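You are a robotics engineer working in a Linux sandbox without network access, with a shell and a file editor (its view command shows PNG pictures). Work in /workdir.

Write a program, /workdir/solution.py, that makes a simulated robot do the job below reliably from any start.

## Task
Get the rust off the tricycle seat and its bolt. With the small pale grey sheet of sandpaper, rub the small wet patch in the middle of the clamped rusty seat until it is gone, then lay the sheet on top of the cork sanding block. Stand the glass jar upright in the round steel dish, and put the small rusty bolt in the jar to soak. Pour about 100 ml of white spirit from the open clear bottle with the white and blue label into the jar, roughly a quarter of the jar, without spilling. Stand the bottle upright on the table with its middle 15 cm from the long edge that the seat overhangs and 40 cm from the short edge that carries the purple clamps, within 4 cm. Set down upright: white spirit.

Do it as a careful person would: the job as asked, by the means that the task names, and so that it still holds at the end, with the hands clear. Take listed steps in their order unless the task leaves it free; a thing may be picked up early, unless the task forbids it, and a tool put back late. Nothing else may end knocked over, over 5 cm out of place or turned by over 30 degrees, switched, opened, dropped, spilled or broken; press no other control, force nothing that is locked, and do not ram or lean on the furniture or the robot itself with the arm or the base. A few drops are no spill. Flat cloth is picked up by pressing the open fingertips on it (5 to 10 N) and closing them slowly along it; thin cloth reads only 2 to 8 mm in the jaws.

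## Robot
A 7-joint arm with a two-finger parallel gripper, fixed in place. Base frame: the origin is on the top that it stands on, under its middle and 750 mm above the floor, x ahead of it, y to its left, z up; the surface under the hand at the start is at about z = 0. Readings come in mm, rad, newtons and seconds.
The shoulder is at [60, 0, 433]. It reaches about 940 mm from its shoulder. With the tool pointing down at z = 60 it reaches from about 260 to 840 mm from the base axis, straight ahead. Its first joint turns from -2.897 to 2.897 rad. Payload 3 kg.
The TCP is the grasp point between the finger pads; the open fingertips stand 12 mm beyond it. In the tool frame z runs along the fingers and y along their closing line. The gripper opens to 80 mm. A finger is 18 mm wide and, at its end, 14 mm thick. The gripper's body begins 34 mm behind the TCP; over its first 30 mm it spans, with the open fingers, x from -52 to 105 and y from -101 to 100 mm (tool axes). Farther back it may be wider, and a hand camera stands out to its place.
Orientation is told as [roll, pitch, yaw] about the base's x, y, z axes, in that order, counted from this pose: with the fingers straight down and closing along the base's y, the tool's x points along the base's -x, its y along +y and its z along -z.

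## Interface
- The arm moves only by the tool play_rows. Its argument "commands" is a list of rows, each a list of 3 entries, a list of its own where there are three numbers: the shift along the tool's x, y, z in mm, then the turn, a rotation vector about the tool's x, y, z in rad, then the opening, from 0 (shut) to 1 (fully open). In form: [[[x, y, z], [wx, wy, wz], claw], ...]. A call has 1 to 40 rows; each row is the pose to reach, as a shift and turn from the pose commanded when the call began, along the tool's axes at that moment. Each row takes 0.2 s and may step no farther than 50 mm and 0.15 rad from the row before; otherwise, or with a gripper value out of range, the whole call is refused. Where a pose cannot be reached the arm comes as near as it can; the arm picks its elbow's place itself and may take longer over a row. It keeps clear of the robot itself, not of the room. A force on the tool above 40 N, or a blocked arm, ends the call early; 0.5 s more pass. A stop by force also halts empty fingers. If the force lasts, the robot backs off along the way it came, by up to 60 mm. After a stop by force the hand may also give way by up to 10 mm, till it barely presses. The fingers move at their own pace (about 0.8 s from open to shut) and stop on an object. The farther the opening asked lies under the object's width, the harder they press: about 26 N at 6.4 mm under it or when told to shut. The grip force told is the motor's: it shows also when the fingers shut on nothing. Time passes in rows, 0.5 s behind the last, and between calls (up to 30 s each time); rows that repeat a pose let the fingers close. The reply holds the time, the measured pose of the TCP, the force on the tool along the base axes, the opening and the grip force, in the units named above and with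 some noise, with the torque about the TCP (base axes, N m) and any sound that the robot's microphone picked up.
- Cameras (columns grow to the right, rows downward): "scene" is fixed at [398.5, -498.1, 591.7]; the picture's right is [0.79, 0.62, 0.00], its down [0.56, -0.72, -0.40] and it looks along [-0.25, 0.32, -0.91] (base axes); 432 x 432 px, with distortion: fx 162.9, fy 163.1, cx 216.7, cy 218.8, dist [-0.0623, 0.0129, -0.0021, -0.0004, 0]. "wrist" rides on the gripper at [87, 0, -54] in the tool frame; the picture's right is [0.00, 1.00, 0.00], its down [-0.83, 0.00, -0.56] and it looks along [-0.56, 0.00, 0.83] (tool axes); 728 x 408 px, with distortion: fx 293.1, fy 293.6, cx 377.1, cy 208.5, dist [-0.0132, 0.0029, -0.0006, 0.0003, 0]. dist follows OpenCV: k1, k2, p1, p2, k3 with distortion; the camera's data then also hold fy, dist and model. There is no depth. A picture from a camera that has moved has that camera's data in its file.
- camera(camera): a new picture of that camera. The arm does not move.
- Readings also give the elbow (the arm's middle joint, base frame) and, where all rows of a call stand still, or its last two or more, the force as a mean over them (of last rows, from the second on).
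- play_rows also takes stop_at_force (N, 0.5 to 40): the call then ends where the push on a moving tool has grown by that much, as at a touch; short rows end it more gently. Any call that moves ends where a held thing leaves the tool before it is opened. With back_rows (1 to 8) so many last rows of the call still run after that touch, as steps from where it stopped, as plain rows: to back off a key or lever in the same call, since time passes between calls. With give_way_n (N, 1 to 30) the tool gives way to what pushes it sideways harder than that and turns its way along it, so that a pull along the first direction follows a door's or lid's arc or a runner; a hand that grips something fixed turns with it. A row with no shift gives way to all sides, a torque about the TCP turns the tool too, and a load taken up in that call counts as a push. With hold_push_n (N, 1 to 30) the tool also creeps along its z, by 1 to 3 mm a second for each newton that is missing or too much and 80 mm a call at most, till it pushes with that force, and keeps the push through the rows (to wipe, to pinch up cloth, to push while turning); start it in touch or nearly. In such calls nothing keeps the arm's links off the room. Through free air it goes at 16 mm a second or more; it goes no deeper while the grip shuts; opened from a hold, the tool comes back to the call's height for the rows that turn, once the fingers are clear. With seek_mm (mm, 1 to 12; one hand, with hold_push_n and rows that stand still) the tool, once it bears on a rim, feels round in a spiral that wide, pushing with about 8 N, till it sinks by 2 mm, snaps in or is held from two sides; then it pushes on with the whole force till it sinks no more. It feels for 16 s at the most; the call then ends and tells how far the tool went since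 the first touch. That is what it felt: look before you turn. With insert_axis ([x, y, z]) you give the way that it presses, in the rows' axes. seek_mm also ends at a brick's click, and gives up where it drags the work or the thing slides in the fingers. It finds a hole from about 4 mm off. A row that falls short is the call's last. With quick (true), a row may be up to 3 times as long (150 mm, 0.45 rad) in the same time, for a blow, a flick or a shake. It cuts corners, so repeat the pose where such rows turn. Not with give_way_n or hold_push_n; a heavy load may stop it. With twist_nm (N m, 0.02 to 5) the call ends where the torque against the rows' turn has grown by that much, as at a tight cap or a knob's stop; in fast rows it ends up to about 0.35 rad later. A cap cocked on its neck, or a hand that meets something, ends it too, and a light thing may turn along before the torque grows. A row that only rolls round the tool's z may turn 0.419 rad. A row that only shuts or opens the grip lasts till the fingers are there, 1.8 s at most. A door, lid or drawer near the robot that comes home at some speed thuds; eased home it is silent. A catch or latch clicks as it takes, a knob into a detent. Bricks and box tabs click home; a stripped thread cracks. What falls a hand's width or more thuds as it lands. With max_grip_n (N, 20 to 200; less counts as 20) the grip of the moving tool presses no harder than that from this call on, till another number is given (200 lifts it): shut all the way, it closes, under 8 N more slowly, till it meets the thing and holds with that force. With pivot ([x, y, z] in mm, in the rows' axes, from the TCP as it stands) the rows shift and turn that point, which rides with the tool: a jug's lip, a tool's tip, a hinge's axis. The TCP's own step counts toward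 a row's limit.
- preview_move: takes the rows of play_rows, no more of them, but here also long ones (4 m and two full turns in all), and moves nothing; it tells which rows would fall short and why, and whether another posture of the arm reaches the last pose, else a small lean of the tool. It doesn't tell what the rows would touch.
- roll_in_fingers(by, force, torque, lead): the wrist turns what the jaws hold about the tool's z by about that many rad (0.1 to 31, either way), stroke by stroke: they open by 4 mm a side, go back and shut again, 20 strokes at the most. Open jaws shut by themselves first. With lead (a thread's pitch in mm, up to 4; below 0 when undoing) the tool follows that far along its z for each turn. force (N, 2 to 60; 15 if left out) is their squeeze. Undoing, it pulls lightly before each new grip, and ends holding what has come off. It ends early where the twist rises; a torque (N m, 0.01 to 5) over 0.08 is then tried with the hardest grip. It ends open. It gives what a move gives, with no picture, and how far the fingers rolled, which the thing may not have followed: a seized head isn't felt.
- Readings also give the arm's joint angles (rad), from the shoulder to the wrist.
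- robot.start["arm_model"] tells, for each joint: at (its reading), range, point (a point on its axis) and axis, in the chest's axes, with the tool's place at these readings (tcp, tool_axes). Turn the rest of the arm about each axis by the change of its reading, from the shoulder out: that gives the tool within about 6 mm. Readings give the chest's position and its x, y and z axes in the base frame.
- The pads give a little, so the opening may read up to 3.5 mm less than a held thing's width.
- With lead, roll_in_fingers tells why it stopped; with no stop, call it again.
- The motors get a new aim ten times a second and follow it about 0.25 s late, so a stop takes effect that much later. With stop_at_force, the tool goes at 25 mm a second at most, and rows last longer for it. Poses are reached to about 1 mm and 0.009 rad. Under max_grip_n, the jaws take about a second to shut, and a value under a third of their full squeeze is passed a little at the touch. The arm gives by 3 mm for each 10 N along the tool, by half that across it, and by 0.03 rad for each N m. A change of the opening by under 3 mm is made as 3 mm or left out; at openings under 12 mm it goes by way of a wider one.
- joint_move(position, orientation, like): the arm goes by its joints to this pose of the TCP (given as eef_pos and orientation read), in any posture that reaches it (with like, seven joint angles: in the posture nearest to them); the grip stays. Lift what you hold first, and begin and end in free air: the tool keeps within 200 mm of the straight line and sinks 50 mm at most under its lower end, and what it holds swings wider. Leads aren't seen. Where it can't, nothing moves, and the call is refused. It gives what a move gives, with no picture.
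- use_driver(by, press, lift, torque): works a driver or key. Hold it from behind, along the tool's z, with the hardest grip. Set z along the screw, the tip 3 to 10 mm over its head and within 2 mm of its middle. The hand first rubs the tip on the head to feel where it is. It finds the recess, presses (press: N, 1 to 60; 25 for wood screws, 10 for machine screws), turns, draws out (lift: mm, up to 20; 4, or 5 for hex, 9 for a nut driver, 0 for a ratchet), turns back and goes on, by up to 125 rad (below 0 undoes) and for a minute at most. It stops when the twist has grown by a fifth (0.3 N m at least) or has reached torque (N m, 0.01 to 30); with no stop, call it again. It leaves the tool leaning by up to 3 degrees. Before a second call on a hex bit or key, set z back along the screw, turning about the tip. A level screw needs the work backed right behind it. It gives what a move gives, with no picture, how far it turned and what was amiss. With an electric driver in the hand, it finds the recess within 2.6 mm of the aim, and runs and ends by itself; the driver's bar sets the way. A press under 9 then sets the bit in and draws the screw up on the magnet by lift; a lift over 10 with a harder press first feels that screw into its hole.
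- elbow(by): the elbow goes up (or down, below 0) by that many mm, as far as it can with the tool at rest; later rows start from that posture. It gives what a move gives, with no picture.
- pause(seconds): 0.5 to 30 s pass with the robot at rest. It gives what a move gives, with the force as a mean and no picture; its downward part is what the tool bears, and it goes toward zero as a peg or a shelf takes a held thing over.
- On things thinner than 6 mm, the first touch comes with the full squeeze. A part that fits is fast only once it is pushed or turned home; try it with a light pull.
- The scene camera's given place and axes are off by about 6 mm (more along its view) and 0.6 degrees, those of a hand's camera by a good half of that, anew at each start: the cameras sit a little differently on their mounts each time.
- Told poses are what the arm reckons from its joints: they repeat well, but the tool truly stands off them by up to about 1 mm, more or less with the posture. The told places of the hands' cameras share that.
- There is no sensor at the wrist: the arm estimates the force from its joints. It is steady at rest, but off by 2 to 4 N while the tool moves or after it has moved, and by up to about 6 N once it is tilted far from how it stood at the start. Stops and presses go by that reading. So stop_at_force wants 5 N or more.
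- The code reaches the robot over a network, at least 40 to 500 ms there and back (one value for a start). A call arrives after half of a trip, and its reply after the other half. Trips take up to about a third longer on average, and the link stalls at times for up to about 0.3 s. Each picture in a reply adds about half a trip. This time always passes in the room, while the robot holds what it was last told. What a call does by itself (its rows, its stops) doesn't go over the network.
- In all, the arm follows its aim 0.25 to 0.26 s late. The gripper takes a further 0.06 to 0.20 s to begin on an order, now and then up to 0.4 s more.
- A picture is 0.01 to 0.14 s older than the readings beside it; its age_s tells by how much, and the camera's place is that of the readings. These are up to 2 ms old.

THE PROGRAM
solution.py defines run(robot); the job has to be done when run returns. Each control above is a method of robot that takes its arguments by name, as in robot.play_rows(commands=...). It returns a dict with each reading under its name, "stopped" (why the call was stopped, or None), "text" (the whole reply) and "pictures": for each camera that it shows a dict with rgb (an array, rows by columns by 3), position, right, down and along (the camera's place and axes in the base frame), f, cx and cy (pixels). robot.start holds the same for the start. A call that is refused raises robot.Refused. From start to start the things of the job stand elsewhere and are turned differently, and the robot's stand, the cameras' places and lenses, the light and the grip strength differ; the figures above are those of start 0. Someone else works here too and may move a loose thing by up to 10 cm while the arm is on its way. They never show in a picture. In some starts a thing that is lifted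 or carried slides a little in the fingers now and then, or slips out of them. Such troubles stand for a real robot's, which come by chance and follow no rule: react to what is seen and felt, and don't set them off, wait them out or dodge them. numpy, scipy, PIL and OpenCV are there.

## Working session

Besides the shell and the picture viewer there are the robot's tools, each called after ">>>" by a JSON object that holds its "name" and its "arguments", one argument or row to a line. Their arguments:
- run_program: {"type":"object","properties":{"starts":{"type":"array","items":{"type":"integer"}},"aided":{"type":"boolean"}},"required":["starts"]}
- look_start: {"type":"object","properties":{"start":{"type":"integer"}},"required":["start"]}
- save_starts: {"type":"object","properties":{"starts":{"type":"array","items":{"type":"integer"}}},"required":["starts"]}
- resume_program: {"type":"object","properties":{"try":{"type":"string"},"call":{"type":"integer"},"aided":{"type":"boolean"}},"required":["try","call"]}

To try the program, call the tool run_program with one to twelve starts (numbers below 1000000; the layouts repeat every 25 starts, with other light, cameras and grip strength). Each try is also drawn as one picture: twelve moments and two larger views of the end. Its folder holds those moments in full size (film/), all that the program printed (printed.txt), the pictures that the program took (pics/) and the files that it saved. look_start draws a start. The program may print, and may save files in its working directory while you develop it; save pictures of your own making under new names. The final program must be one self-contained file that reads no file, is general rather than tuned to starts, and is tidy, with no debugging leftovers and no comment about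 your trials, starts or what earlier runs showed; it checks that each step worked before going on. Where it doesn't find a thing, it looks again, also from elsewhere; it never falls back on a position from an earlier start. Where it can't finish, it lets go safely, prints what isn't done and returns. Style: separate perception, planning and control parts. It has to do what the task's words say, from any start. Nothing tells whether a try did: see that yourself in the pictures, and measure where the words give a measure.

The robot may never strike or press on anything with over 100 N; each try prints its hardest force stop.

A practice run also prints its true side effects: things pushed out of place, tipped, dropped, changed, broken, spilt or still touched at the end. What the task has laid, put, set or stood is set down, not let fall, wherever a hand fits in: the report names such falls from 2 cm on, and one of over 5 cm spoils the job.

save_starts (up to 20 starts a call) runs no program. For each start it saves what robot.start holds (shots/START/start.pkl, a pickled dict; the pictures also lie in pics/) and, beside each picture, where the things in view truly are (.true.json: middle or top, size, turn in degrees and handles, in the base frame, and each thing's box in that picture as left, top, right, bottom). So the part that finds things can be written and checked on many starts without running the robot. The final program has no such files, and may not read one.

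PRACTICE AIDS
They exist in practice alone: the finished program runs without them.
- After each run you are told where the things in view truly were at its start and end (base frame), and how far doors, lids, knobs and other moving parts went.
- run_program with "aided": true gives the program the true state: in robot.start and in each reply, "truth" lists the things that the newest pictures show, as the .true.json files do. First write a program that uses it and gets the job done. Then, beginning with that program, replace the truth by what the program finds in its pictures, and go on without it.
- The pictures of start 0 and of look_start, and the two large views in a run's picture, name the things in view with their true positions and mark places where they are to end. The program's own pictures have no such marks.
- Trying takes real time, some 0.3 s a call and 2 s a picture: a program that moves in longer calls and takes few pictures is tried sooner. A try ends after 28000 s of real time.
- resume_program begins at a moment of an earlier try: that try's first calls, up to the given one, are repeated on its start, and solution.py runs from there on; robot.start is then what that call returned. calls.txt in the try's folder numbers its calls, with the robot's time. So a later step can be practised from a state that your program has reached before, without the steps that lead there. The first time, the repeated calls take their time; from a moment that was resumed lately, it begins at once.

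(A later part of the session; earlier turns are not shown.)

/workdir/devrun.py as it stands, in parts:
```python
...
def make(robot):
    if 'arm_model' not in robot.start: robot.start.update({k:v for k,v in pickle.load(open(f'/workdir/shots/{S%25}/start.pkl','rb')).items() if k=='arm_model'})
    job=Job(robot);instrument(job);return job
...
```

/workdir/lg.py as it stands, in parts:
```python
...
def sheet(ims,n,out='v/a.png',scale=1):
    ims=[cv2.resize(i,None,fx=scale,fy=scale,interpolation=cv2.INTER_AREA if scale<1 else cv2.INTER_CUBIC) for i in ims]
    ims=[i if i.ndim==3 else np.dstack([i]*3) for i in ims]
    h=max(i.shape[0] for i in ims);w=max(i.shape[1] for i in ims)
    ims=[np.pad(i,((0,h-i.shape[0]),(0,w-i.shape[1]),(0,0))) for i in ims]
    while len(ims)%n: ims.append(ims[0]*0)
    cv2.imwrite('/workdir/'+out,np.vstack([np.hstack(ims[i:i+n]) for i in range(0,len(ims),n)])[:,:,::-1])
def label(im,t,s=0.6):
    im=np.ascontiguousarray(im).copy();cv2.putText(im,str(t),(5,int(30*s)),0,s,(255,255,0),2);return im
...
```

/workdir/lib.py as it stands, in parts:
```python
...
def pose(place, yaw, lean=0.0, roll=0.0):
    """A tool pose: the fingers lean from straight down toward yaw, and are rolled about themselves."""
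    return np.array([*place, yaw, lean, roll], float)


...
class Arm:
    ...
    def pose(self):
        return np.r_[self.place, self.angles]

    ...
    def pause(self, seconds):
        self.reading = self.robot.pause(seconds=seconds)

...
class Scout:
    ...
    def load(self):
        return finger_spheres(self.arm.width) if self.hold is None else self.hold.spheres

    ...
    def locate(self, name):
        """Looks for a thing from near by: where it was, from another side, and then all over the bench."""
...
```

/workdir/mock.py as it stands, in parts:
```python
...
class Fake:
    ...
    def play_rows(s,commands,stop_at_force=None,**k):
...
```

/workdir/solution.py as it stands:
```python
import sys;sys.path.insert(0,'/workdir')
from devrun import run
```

```bash
cd /workdir && cat src/t_job.py; cat devrun.py
```

```text
class Pouring:
    """Tips the held bottle over the jar, and tells from the shore line in it how much has run out."""

    VOLUMES = np.arange(2.5, 700, 2.5)
    PLAY = np.array([2.5, 1.2, 2.0, 1e-3, 0.04, 0.015])
    CLEAR_SHORE = 0.4

    def __init__(self, arm, scout):
        self.arm, self.scout = arm, scout
        self.full = self.left = self.path = None
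        self.tilt, self.head = 0.0, 3.0

    def tip(self, tilt, turn=0.06):
        waypoints, self.tilt = self.path.between(self.tilt, tilt), tilt
        self.arm.move(waypoints, step=15, turn=turn)

    def gauge(self, tilts, least, most):
        """The volume in the bottle and how clearly it shows; the tilts end before one at which it would run out."""
        hold, views = self.scout.hold, []
        volumes = self.VOLUMES[(self.VOLUMES >= least) & (self.VOLUMES <= most)]
        volume, clearness = 0.0, 0.0
        for tilt in tilts:
            if clearness > self.CLEAR_SHORE and volume > Liquid(tilt).kept(1.0):
                break
            self.tip(tilt)
            self.arm.pause(1.0)
            views.append(self.scout.view())
            bottle, _ = fit_bottle(views, hold.bottle, self.PLAY)
            evidence = np.mean([shore_evidence(view, bottle, volumes) for view in views], 0)
            volume, clearness = volumes[evidence.argmax()], evidence.max()
        hold.bottle = bottle
        return volume, clearness

    def pour_once(self, wanted):
        """Lets most of what is too much in the bottle run out, and measures what is left."""
        aim = wanted + 0.12 * (self.left - wanted)
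        tilt = min(tilt_keeping(aim, self.head), PourPath.TILTS[-1])
        self.tip(min(tilt_keeping(self.left, 2.0), tilt))
        self.tip(tilt, 0.0025)
        self.arm.pause(4.0)
        expected = min(Liquid(tilt).kept(self.head), self.left)
        tilts = tilt_keeping(expected, 0.0) - np.array([2, 6, 10]) * DEG
        volume, clearness = self.gauge(tilts, Liquid(tilt).kept(-2.0) - 10, self.left + 8)
        self.left = volume if clearness > 0.5 * self.CLEAR_SHORE else expected
        self.head = min(np.arange(0, 10, 0.25), key=lambda head: abs(Liquid(tilt).kept(head) - self.left))

    def run(self, path):
        self.path, self.tilt = path, 0.0
        try:
            if self.full is None:
                self.full = self.left = self.gauge(np.array([70, 77, 82, 86]) * DEG, 50, 700)[0]
            wanted = max(self.full - POUR_VOLUME, 0.0)
            for _ in range(6):
                if self.left < wanted + 6:
                    break
                self.pour_once(wanted)
        finally:
            self.tip(0.0)
        if abs(self.full - self.left - POUR_VOLUME) > 25:
            raise Trouble(f"about {self.full - self.left:.0f} ml have run out")


class Job:
    """The steps of the job. Each can be begun again from wherever trouble has left things."""

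    ATTEMPTS = 4

    def __init__(self, robot):
        self.troubles = (Trouble, robot.Refused)
        self.arm, self.scene = Arm(robot), Scene()
        self.scout = Scout(self.arm, Planner(Kinematics(robot.start)), self.scene)
        self.pouring = Pouring(self.arm, self.scout)
        self.patch = None

    @property
    def steps(self):
        return [("finding the things on the bench", self.scout.survey),
                ("rubbing the wet patch off the seat", self.rub_patch),
                ("laying the sheet on the block", self.lay_sheet),
                ("standing the jar in the dish", self.stand_jar),
                ("putting the bolt in the jar", self.soak_bolt),
                ("pouring the white spirit into the jar", self.pour),
                ("standing the bottle at its place", self.stand_bottle)]

    def run(self):
        for number, (_, step) in enumerate(self.steps):
            if not self.attempt(step):
                self.attempt(self.let_go)
                print("Not done:", "; ".join(words for words, _ in self.steps[number:]))
                return
        print("The job is done.")

    def attempt(self, step):
        for _ in range(self.ATTEMPTS):
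            try:
                step()
                return True
            except self.troubles as trouble:
                print("Trouble:", trouble)
            try:
                self.recover()
            except self.troubles as trouble:
                print("Trouble in backing off:", trouble)
        return False

    def holds_still(self):
        hold = self.scout.hold
        return hold is not None and hold.WIDTHS[0] <= self.arm.width <= hold.WIDTHS[1]

    def check_grip(self):
        if not self.holds_still():
            raise Trouble(f"the {self.scout.hold.NAME} is not in the fingers")

    def recover(self):
        """Notes a lost thing as lying somewhere under the hand, and backs the hand off."""
        arm, hold = self.arm, self.scout.hold
        if hold is not None and not self.holds_still():
            self.scene.lose(hold.NAME, arm.place)
            self.scout.hold = None
            arm.grip(hold.OPENING)
        if self.scout.hold is None and arm.place[2] < 250:
            arm.follow(shifted(arm.pose, -60 * arm.axes[:, 2]), step=15)
        arm.follow(raised(arm.pose, np.clip(300 - arm.place[2], 0, 50)), step=15)

    def let_go(self):
        """Sets down what is held on a free part of the bench."""
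        hold = self.scout.hold
        if hold is not None:
            spot = self.scene.free_spot(at_height(self.arm.place, 0), 60, 250, hold.NAME)
            self.set_down(self.scout.go([[hold.put(spot, self.scout.obstacles())]])[1])

    def pick(self, holds, then):
        """Takes a thing, unless it is held, in the hold that best suits the stages that follow."""
        if self.scout.hold is not None:
            return self.scout.hold
        arm, name = self.arm, holds[0].NAME
        arm.grip(holds[0].OPENING)

        def ways(thing):
            return [[hold.take(thing, self.scene.obstacles(name)), *then(hold)] for hold in holds]

        way, (_, near, grasp, lifted) = self.scout.approach(name, ways)
        hold = holds[way]
        arm.opening = hold.OPENING
        arm.move(near, step=25)
        if name == "sheet":
            arm.touch(grasp, 6)
            arm.press([arm.pose] * 14, 7.0, np.maximum(np.linspace(hold.OPENING, -10, 14), 0))
        else:
            if name == "bottle":
                grasp = self.line_up(hold, grasp)
            if (arm.feel(grasp, 6.0, 8.0) or 0) > 4:
                self.scene.unsure.add(name)
                raise Trouble(f"the hand met something on its way to the {name}")
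            arm.rows([arm.pose] * 8, np.maximum(np.linspace(hold.OPENING, -0.4 * hold.OPENING, 8), 0))
        self.scout.hold = hold
        self.check_grip()
        arm.move(raised(grasp, lifted[2] - grasp[2]), step=10)
        self.check_grip()
        return hold

    def line_up(self, hold, grasp):
        """Centres the open fingers on the bottle from right before it; returns the pose for the grasp."""
        view = self.scout.view()
        middle = grasp[:3] + axes_of(grasp) @ hold.bottle.middle
        guess = BottlePose((middle - view.hand_place) @ view.hand_axes, UP @ view.hand_axes)
        seen, score = fit_bottle([view], guess, np.array([1.0, 3.0, 3.0, 1e-3, 2e-3, 2e-3]))
        if score < 1.3:
            self.scene.unsure.add("bottle")
            raise Trouble("the bottle is not before the fingers")
        shift = at_height(view.placed(seen).middle - middle, 0)
        self.arm.move(shifted(grasp, shift - heading(grasp[3]) * 55), step=15)
        return shifted(grasp, shift)

    def set_down(self, route):
        """Lowers what is held along a route till it rests, lets it go and draws the hand back."""
        arm, hold = self.arm, self.scout.hold
        _, near, down, *away = route
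        arm.move(near, step=15)
        self.check_grip()
        foot = down[:3] - hold.at(np.zeros(3), down[3])[:3]
        if hold.NAME == "bolt":
            arm.feel(down, 4.0, 5.0)
        else:
            arm.touch(down)
        self.scout.hold = None
        self.scene.expect(hold.NAME, foot)
        if hold.NAME == "sheet":
            arm.press([arm.pose] * 12, 3.0, np.minimum(np.linspace(4, 1.2 * hold.OPENING, 12), hold.OPENING))
        else:
            arm.grip(hold.RELEASE_OPENING)
        arm.move(away[0], step=12)
        arm.move(away[1], step=25)

    def inspect_seat(self, target):
        view = self.scout.look_at(target, 165, (22, 27, 34, 45))
        return find_patch(Overhead([view], Grid(target, 80, 1.0)))

    def take_sheet(self):
        others = self.scene.obstacles
        return self.pick(SheetHold.all(), lambda hold: [hold.wipe(self.patch, others("sheet", "seat")),
                                                        hold.lay(self.scene.things["block"], others("sheet", "block"))])

    def rub_patch(self):
        arm = self.arm
        if self.patch is None:
            self.patch, _, _ = self.inspect_seat(self.scene.seat.place)
        hold = self.take_sheet()
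        _, (above, down, *ends, _) = self.scout.go([[hold.wipe(self.patch, self.scout.obstacles("seat"))]])
        for end, rows in zip(ends, (40, 76)):
            arm.move(above, raised(down, 25), step=20)
            arm.touch(down, 8)
            arm.press([arm.pose] * 10, 5.0)
            for part in np.array_split(np.linspace(down, end, rows + 1)[1:], (rows + 39) // 40):
                arm.press(raised(part, arm.place[2] - down[2]), 5.0)
            arm.move(raised(end, 60), step=15)
            self.check_grip()
        self.inspect_seat(self.patch)

    def lay_sheet(self):
        hold = self.take_sheet()
        self.set_down(self.scout.approach("block", lambda block: [[hold.lay(block, self.scout.obstacles("block"))]])[1])
        sheet = self.scout.see("sheet")
        if sheet.place[2] < BLOCK_SIZE[2] - 1 or self.scene.things["block"].distance(sheet.place - UP * 30) > -8:
            raise Trouble("the sheet does not lie well on the block")

    def stand_jar(self):
        things = self.scene.things
        hold = self.pick(JarHold.all(), lambda hold: [hold.stand(things["dish"], self.scene.obstacles("jar", "dish"))])
        self.set_down(self.scout.approach("dish", lambda dish: [[hold.stand(dish, self.scout.obstacles("dish"))]])[1])
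        if apart(self.scout.see("jar").place, things["dish"].place) > DISH_RADIUS - JAR_RADIUS:
            raise Trouble("the jar does not stand in the dish")

    def soak_bolt(self):
        self.pick(BoltHold.all(), lambda hold: [])
        self.set_down(self.scout.approach("jar", lambda jar: [
            [hold.drop(jar, self.scout.obstacles("jar"))] for hold in BoltHold.all()])[1])
        self.scout.see("jar")
        del self.scene.things["bolt"]

    def bottle_stages(self, hold):
        scene = self.scene
        spot = scene.free_spot(scene.bottle_goal, BOTTLE_RADIUS, 18, "bottle")
        return [hold.pour(scene.things["jar"], scene.obstacles("bottle", "jar")), hold.put(spot, scene.obstacles("bottle"))]

    def pour(self):
        hold = self.pick(BottleHold.all(), self.bottle_stages)
        _, route = self.scout.go([self.bottle_stages(hold)])
        self.check_grip()
        self.pouring.run(PourPath(hold, self.scene.things["jar"], route[0, 3], np.sign(route[1, 5] - route[0, 5]),
                                  self.scout.obstacles("jar")))

    def stand_bottle(self):
        hold = self.pick(BottleHold.all(), lambda hold: self.bottle_stages(hold)[1:])
        self.set_down(self.scout.go([self.bottle_stages(hold)[1:]])[1])
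        if apart(self.scout.see("bottle").place, self.scene.bottle_goal) > GOAL_TOLERANCE:
            raise Trouble("the bottle does not stand at its place")


def run(robot):
    Job(robot).run()
"""Development wrapper: runs lib.Job with logging."""
import sys,os,time,pickle,traceback;sys.path.insert(0,'/workdir')
import lib
from lib import *
from dev2 import world,kin_of,say
np.set_printoptions(precision=1,suppress=True,linewidth=200)
S=int(os.getcwd().split('start')[-1]) if 'start' in os.getcwd() else 0
OUT=None
def note(*a):
    global OUT
    OUT=OUT or open('dev.txt','w');print(*a,file=OUT,flush=True)
def caller():
    return '/'.join(f.name for f in traceback.extract_stack()[:-2] if f.filename.endswith('lib.py') and f.name not in('run','attempt','view','<lambda>'))
def instrument(job):
    W,yaw,th,fx=world(S);B=Rotation.from_rotvec(UP*yaw).as_matrix();b=lambda p:((np.asarray(p)[:3]-W(0,0,0))@B)
    arm=job.arm;count=[0];state={};os.makedirs('log',exist_ok=True)
    NAMES=dict(jar='glass jar',dish='steel parts dish',bottle='white spirit bottle',block='sanding block',sheet='sandpaper',bolt='rusty bolt')
    def picture():
        r=arm.robot.camera(camera='wrist');c=dict(r['pictures']['wrist']);c.update(tag=caller(),tcp=arm.place,axes=arm.axes,truth=r.get('truth'),width=arm.width,mount=job.scene.mount)
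        state['truth']={t['name']:t for t in c['truth'] or []};pickle.dump(c,open(f'log/{count[0]:03d}.pkl','wb'));count[0]+=1
        state['all']={**state.get('all',{}),**state['truth']};return c
    arm.picture=picture
    def err(name,thing,src='truth'):
        t=state.get(src,{}).get(NAMES[name]);return f"err {apart(t['centre'],thing.place):.1f}" if t and thing else ''
    def wrap_(obj,name,after):
        f=getattr(obj,name)
        def g(*a,**k):
            t=time.process_time()
            try: r=f(*a,**k)
            except Exception as e: note(f"  {name} raised {e!r} in {caller()}");raise
            after(r,a,time.process_time()-t);return r
        setattr(obj,name,g)
    sc=job.scene;scores=[]
    for n,(f,e) in list(Scene.FINDERS.items()):
        def g(*a,f=f,n=n):
            r=f(*a);scores.append(round(r[1],2));return r
        Scene.FINDERS[n]=(g,e)
    def took(): r=list(scores);scores.clear();return r
    wrap_(sc,'sketch',lambda r,a,t:note('middle',b(sc.middle),took()))
    wrap_(sc,'build',lambda r,a,t:note(f'build {r} {t:.0f}s goal',b(sc.bottle_goal)[:2],'seat',b(sc.seat.place)[:2],'mount',sc.mount*[1,1,1,57,57,57],took(),[err(n,v,'all')[4:] for n,v in sc.things.items()],sc.unsure or ''))
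    wrap_(sc,'look_for',lambda r,a,t:note(f'#{count[0]-1} look {a[0]}',r and b(r.place),took(),err(a[0],r)))
    wrap_(job.scout.planner,'choose',lambda r,a,t:note(f"  plan {caller().split('/')[-2:][0]} way{r[0]} {'J' if r[1].entry is not None else ''} mark {r[1].mark:.2f} lean {r[1].route[-1][4]/DEG:.0f} {t:.0f}s") if t>8 or r[1].mark<0.3 or r[0]>0 else None)
    wrap_(job,'pick',lambda r,a,t:note(f"held {r.NAME} w {arm.width} grip {arm.reading['grip_force']} t {arm.reading['clock']}"))
    wrap_(arm,'touch',lambda r,a,t:note(f"  touch {arm.place[2]-a[0][2]:.1f} w {arm.width}"))
    wrap_(job,'inspect_seat',lambda r,a,t:note(f"#{count[0]-1} patch",b(r[0])[:2],np.sum(r[1]),np.round(r[2],2)))
    wrap_(job.pouring,'gauge',lambda r,a,t:note(f"#{count[0]-1} gauge",np.round(r,2).tolist(),job.scout.hold.bottle.middle,job.scout.hold.bottle.axis[1:]/DEG,f"w {arm.width}"))
    wrap_(job.pouring,'pour_once',lambda r,a,t:note(f"  left {job.pouring.left} head {job.pouring.head}"))
    rows=arm.rows
    def rows_(*a,**k):
        r=rows(*a,**k);arm.calls=getattr(arm,'calls',0)+1
        if r and 'stop_at_force' not in k: note('  STOP',r[:120],caller(),b(arm.place))
        return r
    arm.rows=rows_
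    att=job.attempt
    def attempt(step):
        snap(job,step.__name__);r=att(step);note(f"== {step.__name__} {r} t {arm.reading['clock']}");return r
    job.attempt=attempt
def snap(job,name):
    sc=job.scene
    st=dict(scene={k:getattr(sc,k) for k in vars(sc) if k not in('views','pairs','reliefs') and not callable(getattr(sc,k))},hold=job.scout.hold,angles=job.arm.angles,opening=job.arm.opening,patch=job.patch,joints=job.arm.joints,pose=job.arm.pose,clock=job.arm.reading['clock'])
    if st['scene']['clutter'] is not None: st['scene']['clutter'].room=st['scene']['clutter'].room.astype(np.float32)
    pickle.dump(st,open(f'before_{name}.pkl','wb'))
def restore(job,folder,name):
    st=pickle.load(open(f'/workdir/runs/{folder}/before_{name}.pkl','rb'))
    vars(job.scene).update(st['scene']);job.scout.hold=st['hold'];job.arm.angles=st['angles'];job.arm.opening=st['opening'];job.patch=st['patch'];return st
def make(robot):
    if 'arm_model' not in robot.start: robot.start.update({k:v for k,v in pickle.load(open(f'/workdir/shots/{S%25}/start.pkl','rb')).items() if k=='arm_model'})
    job=Job(robot);instrument(job);return job
def run(robot):
    try: make(robot).run()
    except Exception: note(traceback.format_exc());raise
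```

View /workdir/runs/032_start18/film.png

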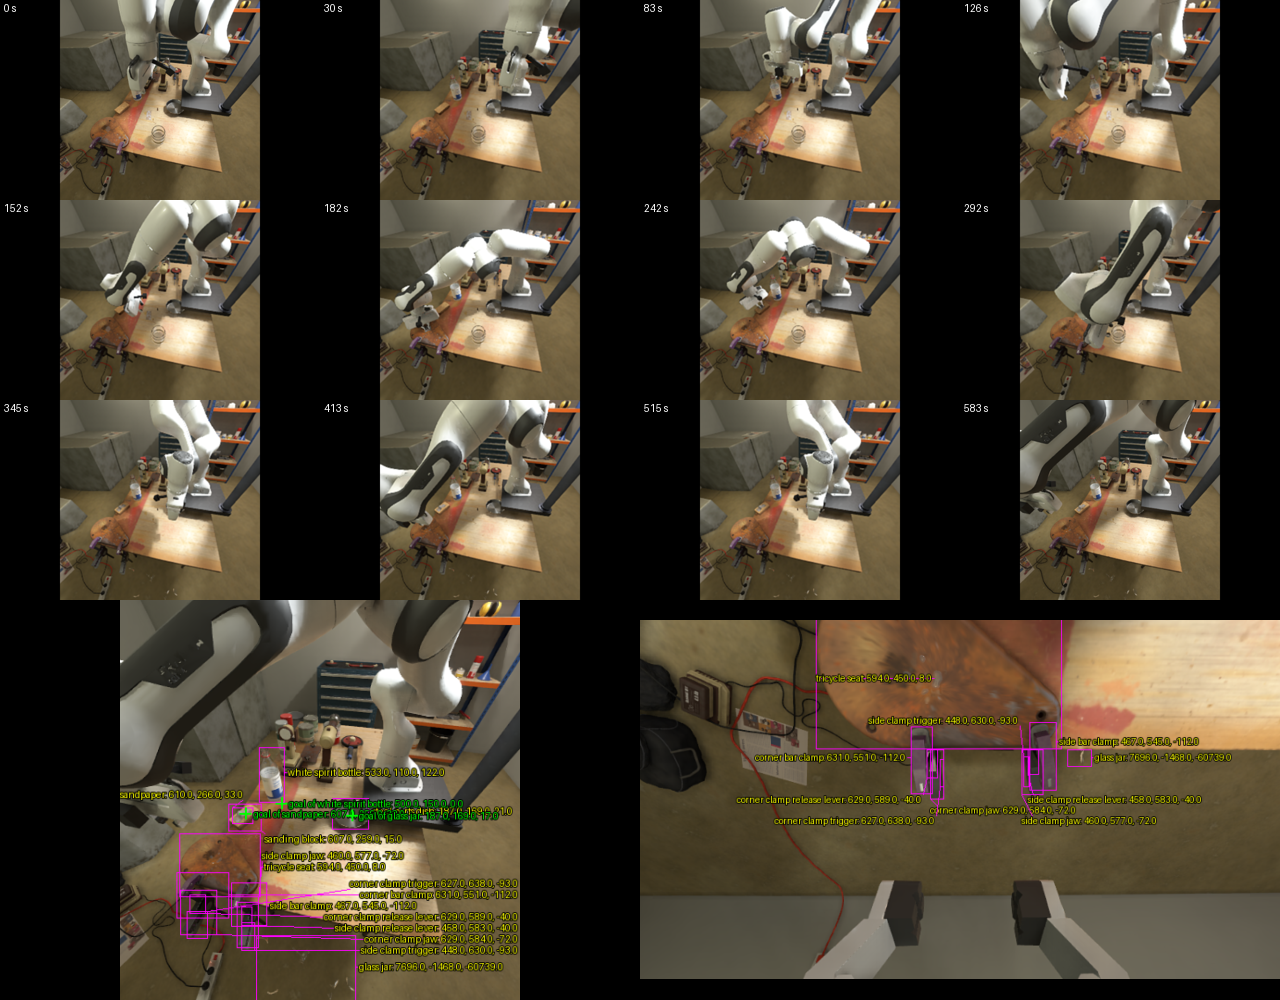

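```bash
cd /workdir && cat lg.py | head -40; cat dev2.py | head -30; ls runs/032_start18/log | head -50 | tr '\n' ' '
```

```text
import pickle,sys,cv2,numpy as np,glob
def log(r): return pickle.load(open(glob.glob(f'/workdir/runs/{r}')[0]+'/log.pkl','rb'))
def sheet(ims,n,out='v/a.png',scale=1):
    ims=[cv2.resize(i,None,fx=scale,fy=scale,interpolation=cv2.INTER_AREA if scale<1 else cv2.INTER_CUBIC) for i in ims]
    ims=[i if i.ndim==3 else np.dstack([i]*3) for i in ims]
    h=max(i.shape[0] for i in ims);w=max(i.shape[1] for i in ims)
    ims=[np.pad(i,((0,h-i.shape[0]),(0,w-i.shape[1]),(0,0))) for i in ims]
    while len(ims)%n: ims.append(ims[0]*0)
    cv2.imwrite('/workdir/'+out,np.vstack([np.hstack(ims[i:i+n]) for i in range(0,len(ims),n)])[:,:,::-1])
def label(im,t,s=0.6):
    im=np.ascontiguousarray(im).copy();cv2.putText(im,str(t),(5,int(30*s)),0,s,(255,255,0),2);return im
if __name__=='__main__':
    n,scale,tags=int(sys.argv[1]),float(sys.argv[2]),sys.argv[3].split(',')
    sheet([label(c['rgb'],f"{r[-7:]} {k} {c['tag']}") for r in sys.argv[4:] for k,c in enumerate(log(r)) if c['tag'] in tags],n,scale=scale)
import sys,os;sys.path.insert(0,'/workdir')
from lib import *
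np.set_printoptions(precision=2,suppress=True,linewidth=200)
import pickle
def world(s):
    cwd=os.getcwd();os.chdir('/workdir')
    import tab2;th=tab2.truth(s%25);o,R,yaw,a=tab2.frame(th);os.chdir(cwd)
    yaw*=DEG;B=Rotation.from_rotvec(UP*yaw).as_matrix();o=at_height(o,0)
    W=lambda *p:o+B@np.array(p,float)
    g=lambda n:at_height(th[n]['centre'],0)
    things=dict(jar=Solid(g('glass jar'),43,100),dish=Solid(g('steel parts dish'),75,42,wall=5),bottle=Solid(g('white spirit bottle'),38,243),
      block=Solid(g('sanding block'),0,30,(55,31),th['sanding block']['yaw']*DEG))
    if 'rusty bolt' in th: things['bolt']=Solid(g('rusty bolt'),6,29)
    fixed=[Solid(W(-617,265,0),90,16),Solid(W(-720,90,0),0,58,(40,15),yaw),Solid(W(-720,250,0),0,58,(40,15),yaw),Solid(W(-25,-50,0),0,240,(100,45),yaw),Solid(W(-40,135,0),0,265,(100,45),yaw),Solid(W(100,100,0),0,250,(100,200),yaw)]
    return W,yaw,things,fixed
def say(a,tag=''):
    r=a.reading
    extra={k:v for k,v in r.items() if k not in ('stopped','text','clock','eef_pos','orientation','force','moment','gripper_width','grip_force','joint angles','elbow',"joints allow a turn about the tool's z of",'chest position','chest axes','truth','pictures','arm_model')}
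    print(tag,'t',r['clock'],r['eef_pos'],'F',r['force'],'M',r['moment'],'w',r['gripper_width'],r['grip_force'],(r['stopped'] or '')[:60],{k:v for k,v in extra.items() if not k.startswith('stop')} or '')
def kin_of(s): return Kinematics(pickle.load(open(f'/workdir/shots/{s}/start.pkl','rb')))

def jar_spot(dish):
    spots=[dish+heading(a)*r for r in (0,6,12,17) for a in around(12)]
    return max(spots,key=lambda p:min(STAND_PLATE.distance(p),JAR_RADIUS+20)+0.3*min(apart(p,ARM_TRUNK.place),260)-0.2*apart(p,dish))+UP*14
def sheet_of(W,yaw): return Solid(W(-440,0,1),0,1,(42,19),yaw+13*DEG)
000.pkl 001.pkl 002.pkl 003.pkl 004.pkl 005.pkl 006.pkl 007.pkl 008.pkl 009.pkl 010.pkl 011.pkl 012.pkl 013.pkl 014.pkl 015.pkl 016.pkl 017.pkl 018.pkl 019.pkl 020.pkl 021.pkl 022.pkl 023.pkl 024.pkl 025.pkl 026.pkl 027.pkl 028.pkl 029.pkl 030.pkl 031.pkl 032.pkl 033.pkl 034.pkl 035.pkl 036.pkl 037.pkl 038.pkl 039.pkl 040.pkl 041.pkl 042.pkl 043.pkl 044.pkl 045.pkl 046.pkl 047.pkl 048.pkl 049.pkl 
```

```bash
cd /workdir && cat > lv.py <<'E'
"""lv.py run cols scale indices... : montage of logged wrist pictures"""
import sys,pickle,glob,numpy as np
from lg import sheet,label
run=glob.glob(f'/workdir/runs/{sys.argv[1]}*')[0];ims=[]
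for k in sys.argv[4:]:
    c=pickle.load(open(f'{run}/log/{int(k):03d}.pkl','rb'));ims.append(label(c['rgb'],f"{k} {c['tag'][-30:]} w{c['width']}"))
sheet(ims,int(sys.argv[2]),scale=float(sys.argv[3]))
E
python lv.py 032 2 0.9 26 27 28 29 30 31
python - <<'E'
import pickle,numpy as np
np.set_printoptions(precision=1,suppress=True,linewidth=200)
for k in range(26,33):
    c=pickle.load(open(f'/workdir/runs/032_start18/log/{k:03d}.pkl','rb'))
    j=[t for t in c['truth'] if t['name']=='glass jar']
    print(k,c['tcp'],c['axes'][:,2],c['width'],j and {a:b for a,b in j[0].items() if a not in('box','name')}, j and (np.array(j[0]['centre'])-c['tcp'])@c['axes'])
E
```

```text
26 [301.6 468.9 190.5] [-0.4 -0.  -0.9] 36.5 {'centre': [267.0, 430.0, 50.0], 'size': [86.0, 86.0, 100.0], 'yaw': 8.0, 'tilt': 0, 'foot_top_z': [0.0, 100.0]} [-27.1 -38.6 142.2]
27 [193.3 205.2 180.5] [-0.4 -0.1 -0.9] 8.4 {'centre': [202.0, 171.0, 133.0], 'size': [86.0, 86.0, 100.0], 'yaw': 23.0, 'tilt': 2, 'foot_top_z': [81.0, 184.0]} [-19.9 -35.3  43.1]
28 [279.  169.2 180.3] [-0.4 -0.1 -0.9] 8.4 {'centre': [289.0, 136.0, 132.0], 'size': [86.0, 86.0, 100.0], 'yaw': 24.0, 'tilt': 3, 'foot_top_z': [79.0, 184.0]} [-21.3 -34.7  43.3]
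29 [193.9 205.  180.4] [-0.4 -0.1 -0.9] 8.4 {'centre': [203.0, 172.0, 131.0], 'size': [86.0, 86.0, 100.0], 'yaw': 24.0, 'tilt': 3, 'foot_top_z': [79.0, 184.0]} [-21.4 -34.   44.7]
30 [277.  170.5 179.2] [-0.4 -0.1 -0.9] 8.4 {'centre': [287.0, 138.0, 129.0], 'size': [86.0, 86.0, 100.0], 'yaw': 24.0, 'tilt': 4, 'foot_top_z': [76.0, 183.0]} [-22.2 -34.2  44.9]
31 [194.3 205.8 180.1] [-0.4 -0.1 -0.9] 8.4 {'centre': [204.0, 174.0, 130.0], 'size': [86.0, 86.0, 100.0], 'yaw': 24.0, 'tilt': 4, 'foot_top_z': [76.0, 183.0]} [-22.4 -33.1  44.9]
32 [276.1 278.  197.5] [ 0. -0. -1.] 36.1 {'centre': [7696.0, -1468.0, -60739.0], 'size': [86.0, 86.0, 100.0], 'yaw': -157.0, 'tilt': 78, 'foot_top_z': [-60799.0, -60679.0]} [ 5573.7  5016.9 60951.8]
```

View /workdir/v/a.png

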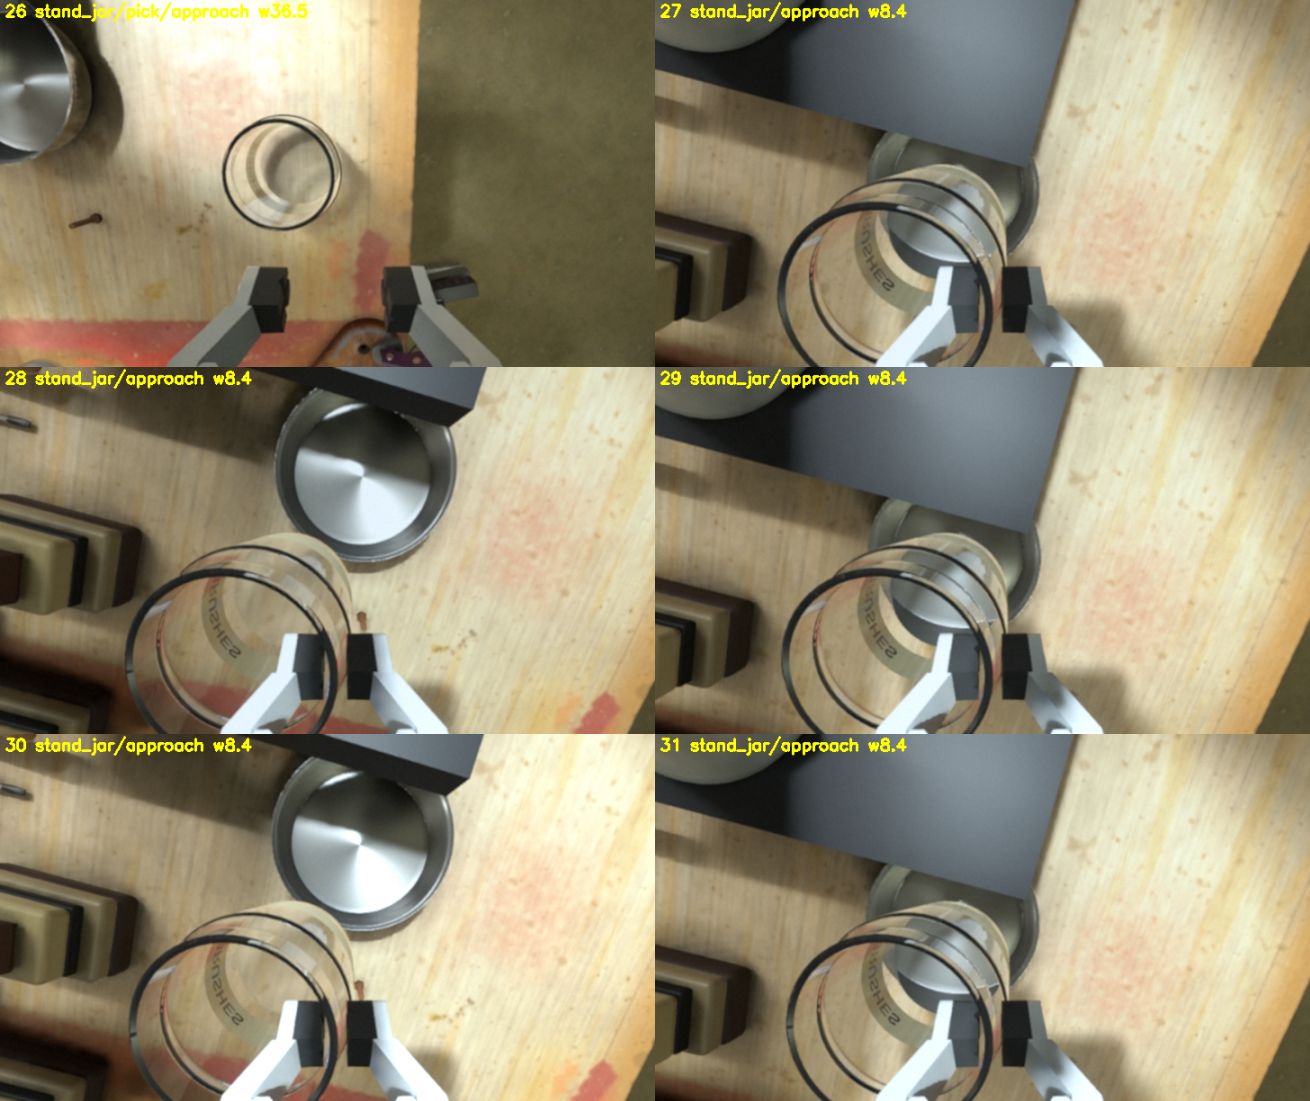

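```bash
cd /workdir && grep -h -i "jar" runs/026*/printed.txt runs/026*/dev.txt 2>/dev/null | cut -c1-220 | head -20; ls runs | tr '\n' ' '
```

```text
jar t 20.1 [267.2, 466.1, 96.3] F [-0.5, -1.8, 2.3] M [0.08, 0.02, -0.24] w 5.7 25.9  {'mean force': [-0.47, -1.79, 2.31]}
002_start1 004_start3 005_start8 006_start18 007_start18 008_start18 009_start18 010_start18 011_start18 012_start18 013_start18 014_start18 015_start18 016_start18 017_start18 018_start18 019_start18 020_start18 021_start18 022_start18 023_start18 024_start18 025_start18 026_start18 027_start18 028_start18 029_start0 029_start1 029_start3 029_start6 030_start0 030_start12 030_start15 030_start19 030_start2 030_start21 030_start22 030_start23 030_start24 030_start4 030_start5 030_start7 031_start18 032_start18 38:- 029 (starts 0,1,3,6; dev3.py Rig; log.pkl = list of pics with tag/tcp/axes/truth): runs are PARALLEL (4 starts=2.3min). bottle take/stand works (grip 20..40N, width 67.6..71.6). q7 range -3.68..2.11. start 0 bolt at base (69,-160), right beside 
```

```bash
cd /workdir && ls runs/026*; head -c 2500 runs/026*/printed.txt; echo; cat runs/026*/solution.py | head -60
```

```text
calls.txt
film
film.png
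pics
printed.txt
solution.py
[204. 169.   2.]
plan 6 0 1.02 None [0.89 0.66 0.1  2.01 0.61 1.   0.51] [0.86 0.54 0.13 2.05 0.58 1.07 0.57]
jar t 20.1 [267.2, 466.1, 96.3] F [-0.5, -1.8, 2.3] M [0.08, 0.02, -0.24] w 5.7 25.9  {'mean force': [-0.47, -1.79, 2.31]}
lifted t 21.7 [267.5, 466.3, 121.3] F [-0.1, -0.8, -0.3] M [0.08, 0.01, -0.14] w 5.7 25.5  
plan 0 1 1.3 None [0.78 0.39 0.06 2.71 0.44 0.72 0.06] [0.74 0.16 0.08 2.77 0.38 0.89 0.14]
above t 28.0 [193.4, 206.0, 113.0] F [0.2, 2.1, 19.4] M [-0.14, 0.15, 0.04] w 5.3 26.5  
stopped in row 3: the force on the tool changed by as much as was asked; the commanded pose now lies on the row's line, as far along as the tool got
down t 29.1 [191.9, 205.4, 113.1] F [-1.1, 0.3, -0.8] M [0.01, 0.18, 0.05] w 5.3 25.8 stopped in row 3: the force on the tool changed by as much a 
[0.79 0.34 0.06 2.73 0.43 0.76 0.08]
plan 4 6 0.56 [ 1.86 -0.91 -1.28  2.56 -0.49  1.37 -2.03] [ 2.46 -0.95 -2.19  2.51 -0.93  0.82 -2.01] [ 2.4  -0.88 -2.1   2.55 -0.85  0.84 -2.04]
bolt t 51.5 [322.9, 208.1, 35.8] F [0.0, 0.3, 1.9] M [-0.08, 0.01, 0.02] w 5.3 25.5  {'mean force': [-0.02, 0.38, 1.88]}
bolt up t 52.7 [322.3, 208.6, 87.1] F [-0.8, -1.6, 0.4] M [0.1, 0.04, -0.18] w 5.3 26.2  
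plan 0 8 1.02 None [ 2.32 -0.79 -1.75  2.85 -1.05  1.14 -2.52] [ 2.31 -0.83 -1.75  2.85 -1.08  1.18 -2.5 ]
stopped in row 8: the force on the tool changed by as much as was asked; the commanded pose now lies on the row's line, as far along as the tool got
in t 60.7 [204.0, 168.2, 90.6] F [-0.9, -0.8, 4.2] M [0.09, 0.06, 0.09] w 4.9 26.0 stopped in row 8: the force on the tool changed by as much a 
open t 62.0 [204.0, 168.3, 90.8] F [-1.9, -0.4, 5.1] M [0.2, -0.01, 0.1] w 8.0 0.1  
solution.py:8: UserWarning: Gimbal lock detected. Setting third angle to zero since it is not possible to uniquely determine all angles.
  w,p=P.choose(a.pose,a.joints,ways);a.enter(p,**kw);print('plan',w,p.index,round(p.mark,2),p.entry,p.posture,a.joints);return w,p
plan 0 19 1.15 [ 1.19  0.52 -0.42  2.04 -1.    1.74 -0.63] [ 1.04  1.03 -0.38  1.89 -0.93  1.45 -0.39] [ 1.1   0.79 -0.33  1.93 -0.93  1.64 -0.49]
back t 79.9 [513.1, 183.0, 100.8] F [1.2, 0.3, 2.6] M [-0.06, 0.07, 0.23] w 80.2 0.0  
at t 83.3 [531.7, 116.0, 100.1] F [0.6, 1.4, 3.3] M [0.03, 0.15, 0.07] w 80.2 0.2  
shut t 86.7 [531.7, 116.0, 100.1] F [0.8, 1.3, 3.3] M [0.02, 0.12, 0.1] w 70.3 25.2  {'mean force': [0.81, 1.34, 3.38]}
lifted t 90.0 [531.2, 116.0, 114.7] F [1.0, -0.5, 1.1] M [-0.09, 0.13, 0.13] w 70.3 24.9  {'mean force': [1.03,
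import sys;sys.path.insert(0,'/workdir')
from dev2 import *
def run(robot):
    S=18
    a=Arm(robot);P=Planner(Kinematics(robot.start));W,yaw,things,fixed=world(S)
    others=lambda *n:[v for k,v in things.items() if k not in n]+fixed
    def go(ways,**kw):
        w,p=P.choose(a.pose,a.joints,ways);a.enter(p,**kw);print('plan',w,p.index,round(p.mark,2),p.entry,p.posture,a.joints);return w,p
    spot=jar_spot(things['dish'].place);print(spot)
    holds=[JarHold(sd,l*DEG) for l in (0,-25,25,-40) for sd in (1,-1)]
    ways=[[h.take(things['jar'].place,others('jar')),h.stand(spot,others('jar'))] for h in holds]
    w,p=go(ways);a.grip(36);a.picture()
    a.move(p.route[1],step=20);a.grip(0);a.pause(0.5);say(a,'jar');a.picture()
    a.move(p.route[2],step=10);say(a,'lifted')
    _,p=go([ways[w][1:]],step=25);a.picture()
    a.move(raised(p.route[1],10),step=15);say(a,'above');print(a.follow(raised(p.route[1],-6),step=2,stop_at_force=5));say(a,'down');print(a.joints)
    a.grip(30);a.move(raised(a.pose,50),step=15);a.picture()
    things['jar']=Solid(spot,43,102)
    holds=[BoltHold(l*DEG) for l in (0,-15,15,-28,28)];b=things.pop('bolt').place
    ways=[[h.take(b,others()),h.drop(spot,others('jar'))] for h in holds]
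    w,p=go(ways);a.picture();a.move(raised(p.route[1],25));a.picture();a.move(p.route[1],step=10)
    a.rows([a.pose]*6,[24,18,12,6,0,0]);say(a,'bolt');a.move(p.route[2]);a.picture();say(a,'bolt up')
    _,p=go([ways[w][1:]]);a.picture();a.move(raised(p.route[1],25));print(a.follow(p.route[1],step=4,stop_at_force=5));say(a,'in')
    a.grip(13);say(a,'open');a.move(p.route[0]);a.picture();a.grip(80)
    h=BottleHold();pour,paths=h.pour(spot,others('bottle'));goal=W(-320,120,0)
    w=[h.take(things['bottle'].place,others('bottle')),pour,h.stand(goal,others('bottle'))]
    _,p=go([w]);a.picture();a.move(p.route[1]);a.picture();say(a,'back')
    a.move(p.route[2]*0.6+p.route[1]*0.4,step=15);a.picture()
    a.move(p.route[2],step=8);say(a,'at');a.picture();a.grip(0);a.pause(1);say(a,'shut');a.picture()
    a.move(p.route[3],step=5);a.pause(1);say(a,'lifted');a.picture()
    _,p=go([w[1:]],step=20,turn=0.06);print(paths[p.index].yaw,paths[p.index].side,a.angles);say(a,'over');a.picture()
```

```bash
cd /workdir && grep -h -o " w [0-9.]* [0-9.]* " runs/0{0,1,2}*/printed.txt | awk '$2<12' | sort | uniq -c | sort -k3,3n -k4,4n | awk '{printf "%s:%s(%s) ",$3,$4,$1}' | cut -c1-1500; echo
```

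```text
1.9:25.6(1) 1.9:25.7(1) 1.9:25.8(3) 1.9:25.9(1) 1.9:26.1(2) 1.9:26.2(4) 1.9:26.3(1) 2.3:25.2(1) 2.3:25.6(2) 2.3:25.7(6) 2.3:25.8(5) 2.3:25.9(6) 2.3:26.0(6) 2.3:26.1(3) 2.3:26.2(6) 2.3:26.3(4) 2.3:26.4(2) 2.3:26.5(2) 4.9:26.0(1) 4.9:26.4(1) 4.9:26.5(1) 5.3:25.5(1) 5.3:25.8(1) 5.3:26.2(1) 5.3:26.5(1) 5.7:25.5(1) 5.7:25.9(1) 8.0:0.1(1) 
```

```bash
cd /workdir
cat > solution.py <<'E'
import sys;sys.path.insert(0,'/workdir')
from devrun import *
def run(robot):
    job=make(robot);arm=job.arm
    def still(ops,tag):
        r=robot.play_rows(commands=[[[0,0,0],[0,0,0],float(o/80)] for o in ops]);print(tag,r['clock'],r['gripper_width'],r['grip_force'],r['stopped']);return r
    r=still(np.maximum(np.linspace(36,-14.4,8),0),'ramp');print(r['text'])
    still([0],'again')
    r=robot.pause(seconds=1);print('pause',r['gripper_width'],r['grip_force'])
    r=robot.play_rows(commands=[[[0,0,-5],[0,0,0],0.0],[[0,0,-10],[0,0,0],0.0]]);print('up',r['gripper_width'],r['grip_force'])
    r=robot.play_rows(commands=[[[0,0,5],[0,0,0],0.0],[[0,0,10],[0,0,0],0.0]]);print('down',r['gripper_width'],r['grip_force'])
    still([30],'open');still([0],'shut');still([30],'open');still([24,18,12,6,0,0],'ramp2');still([30],'open');still([20,0,0],'ramp3')
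E
```

```text
(no output)
```

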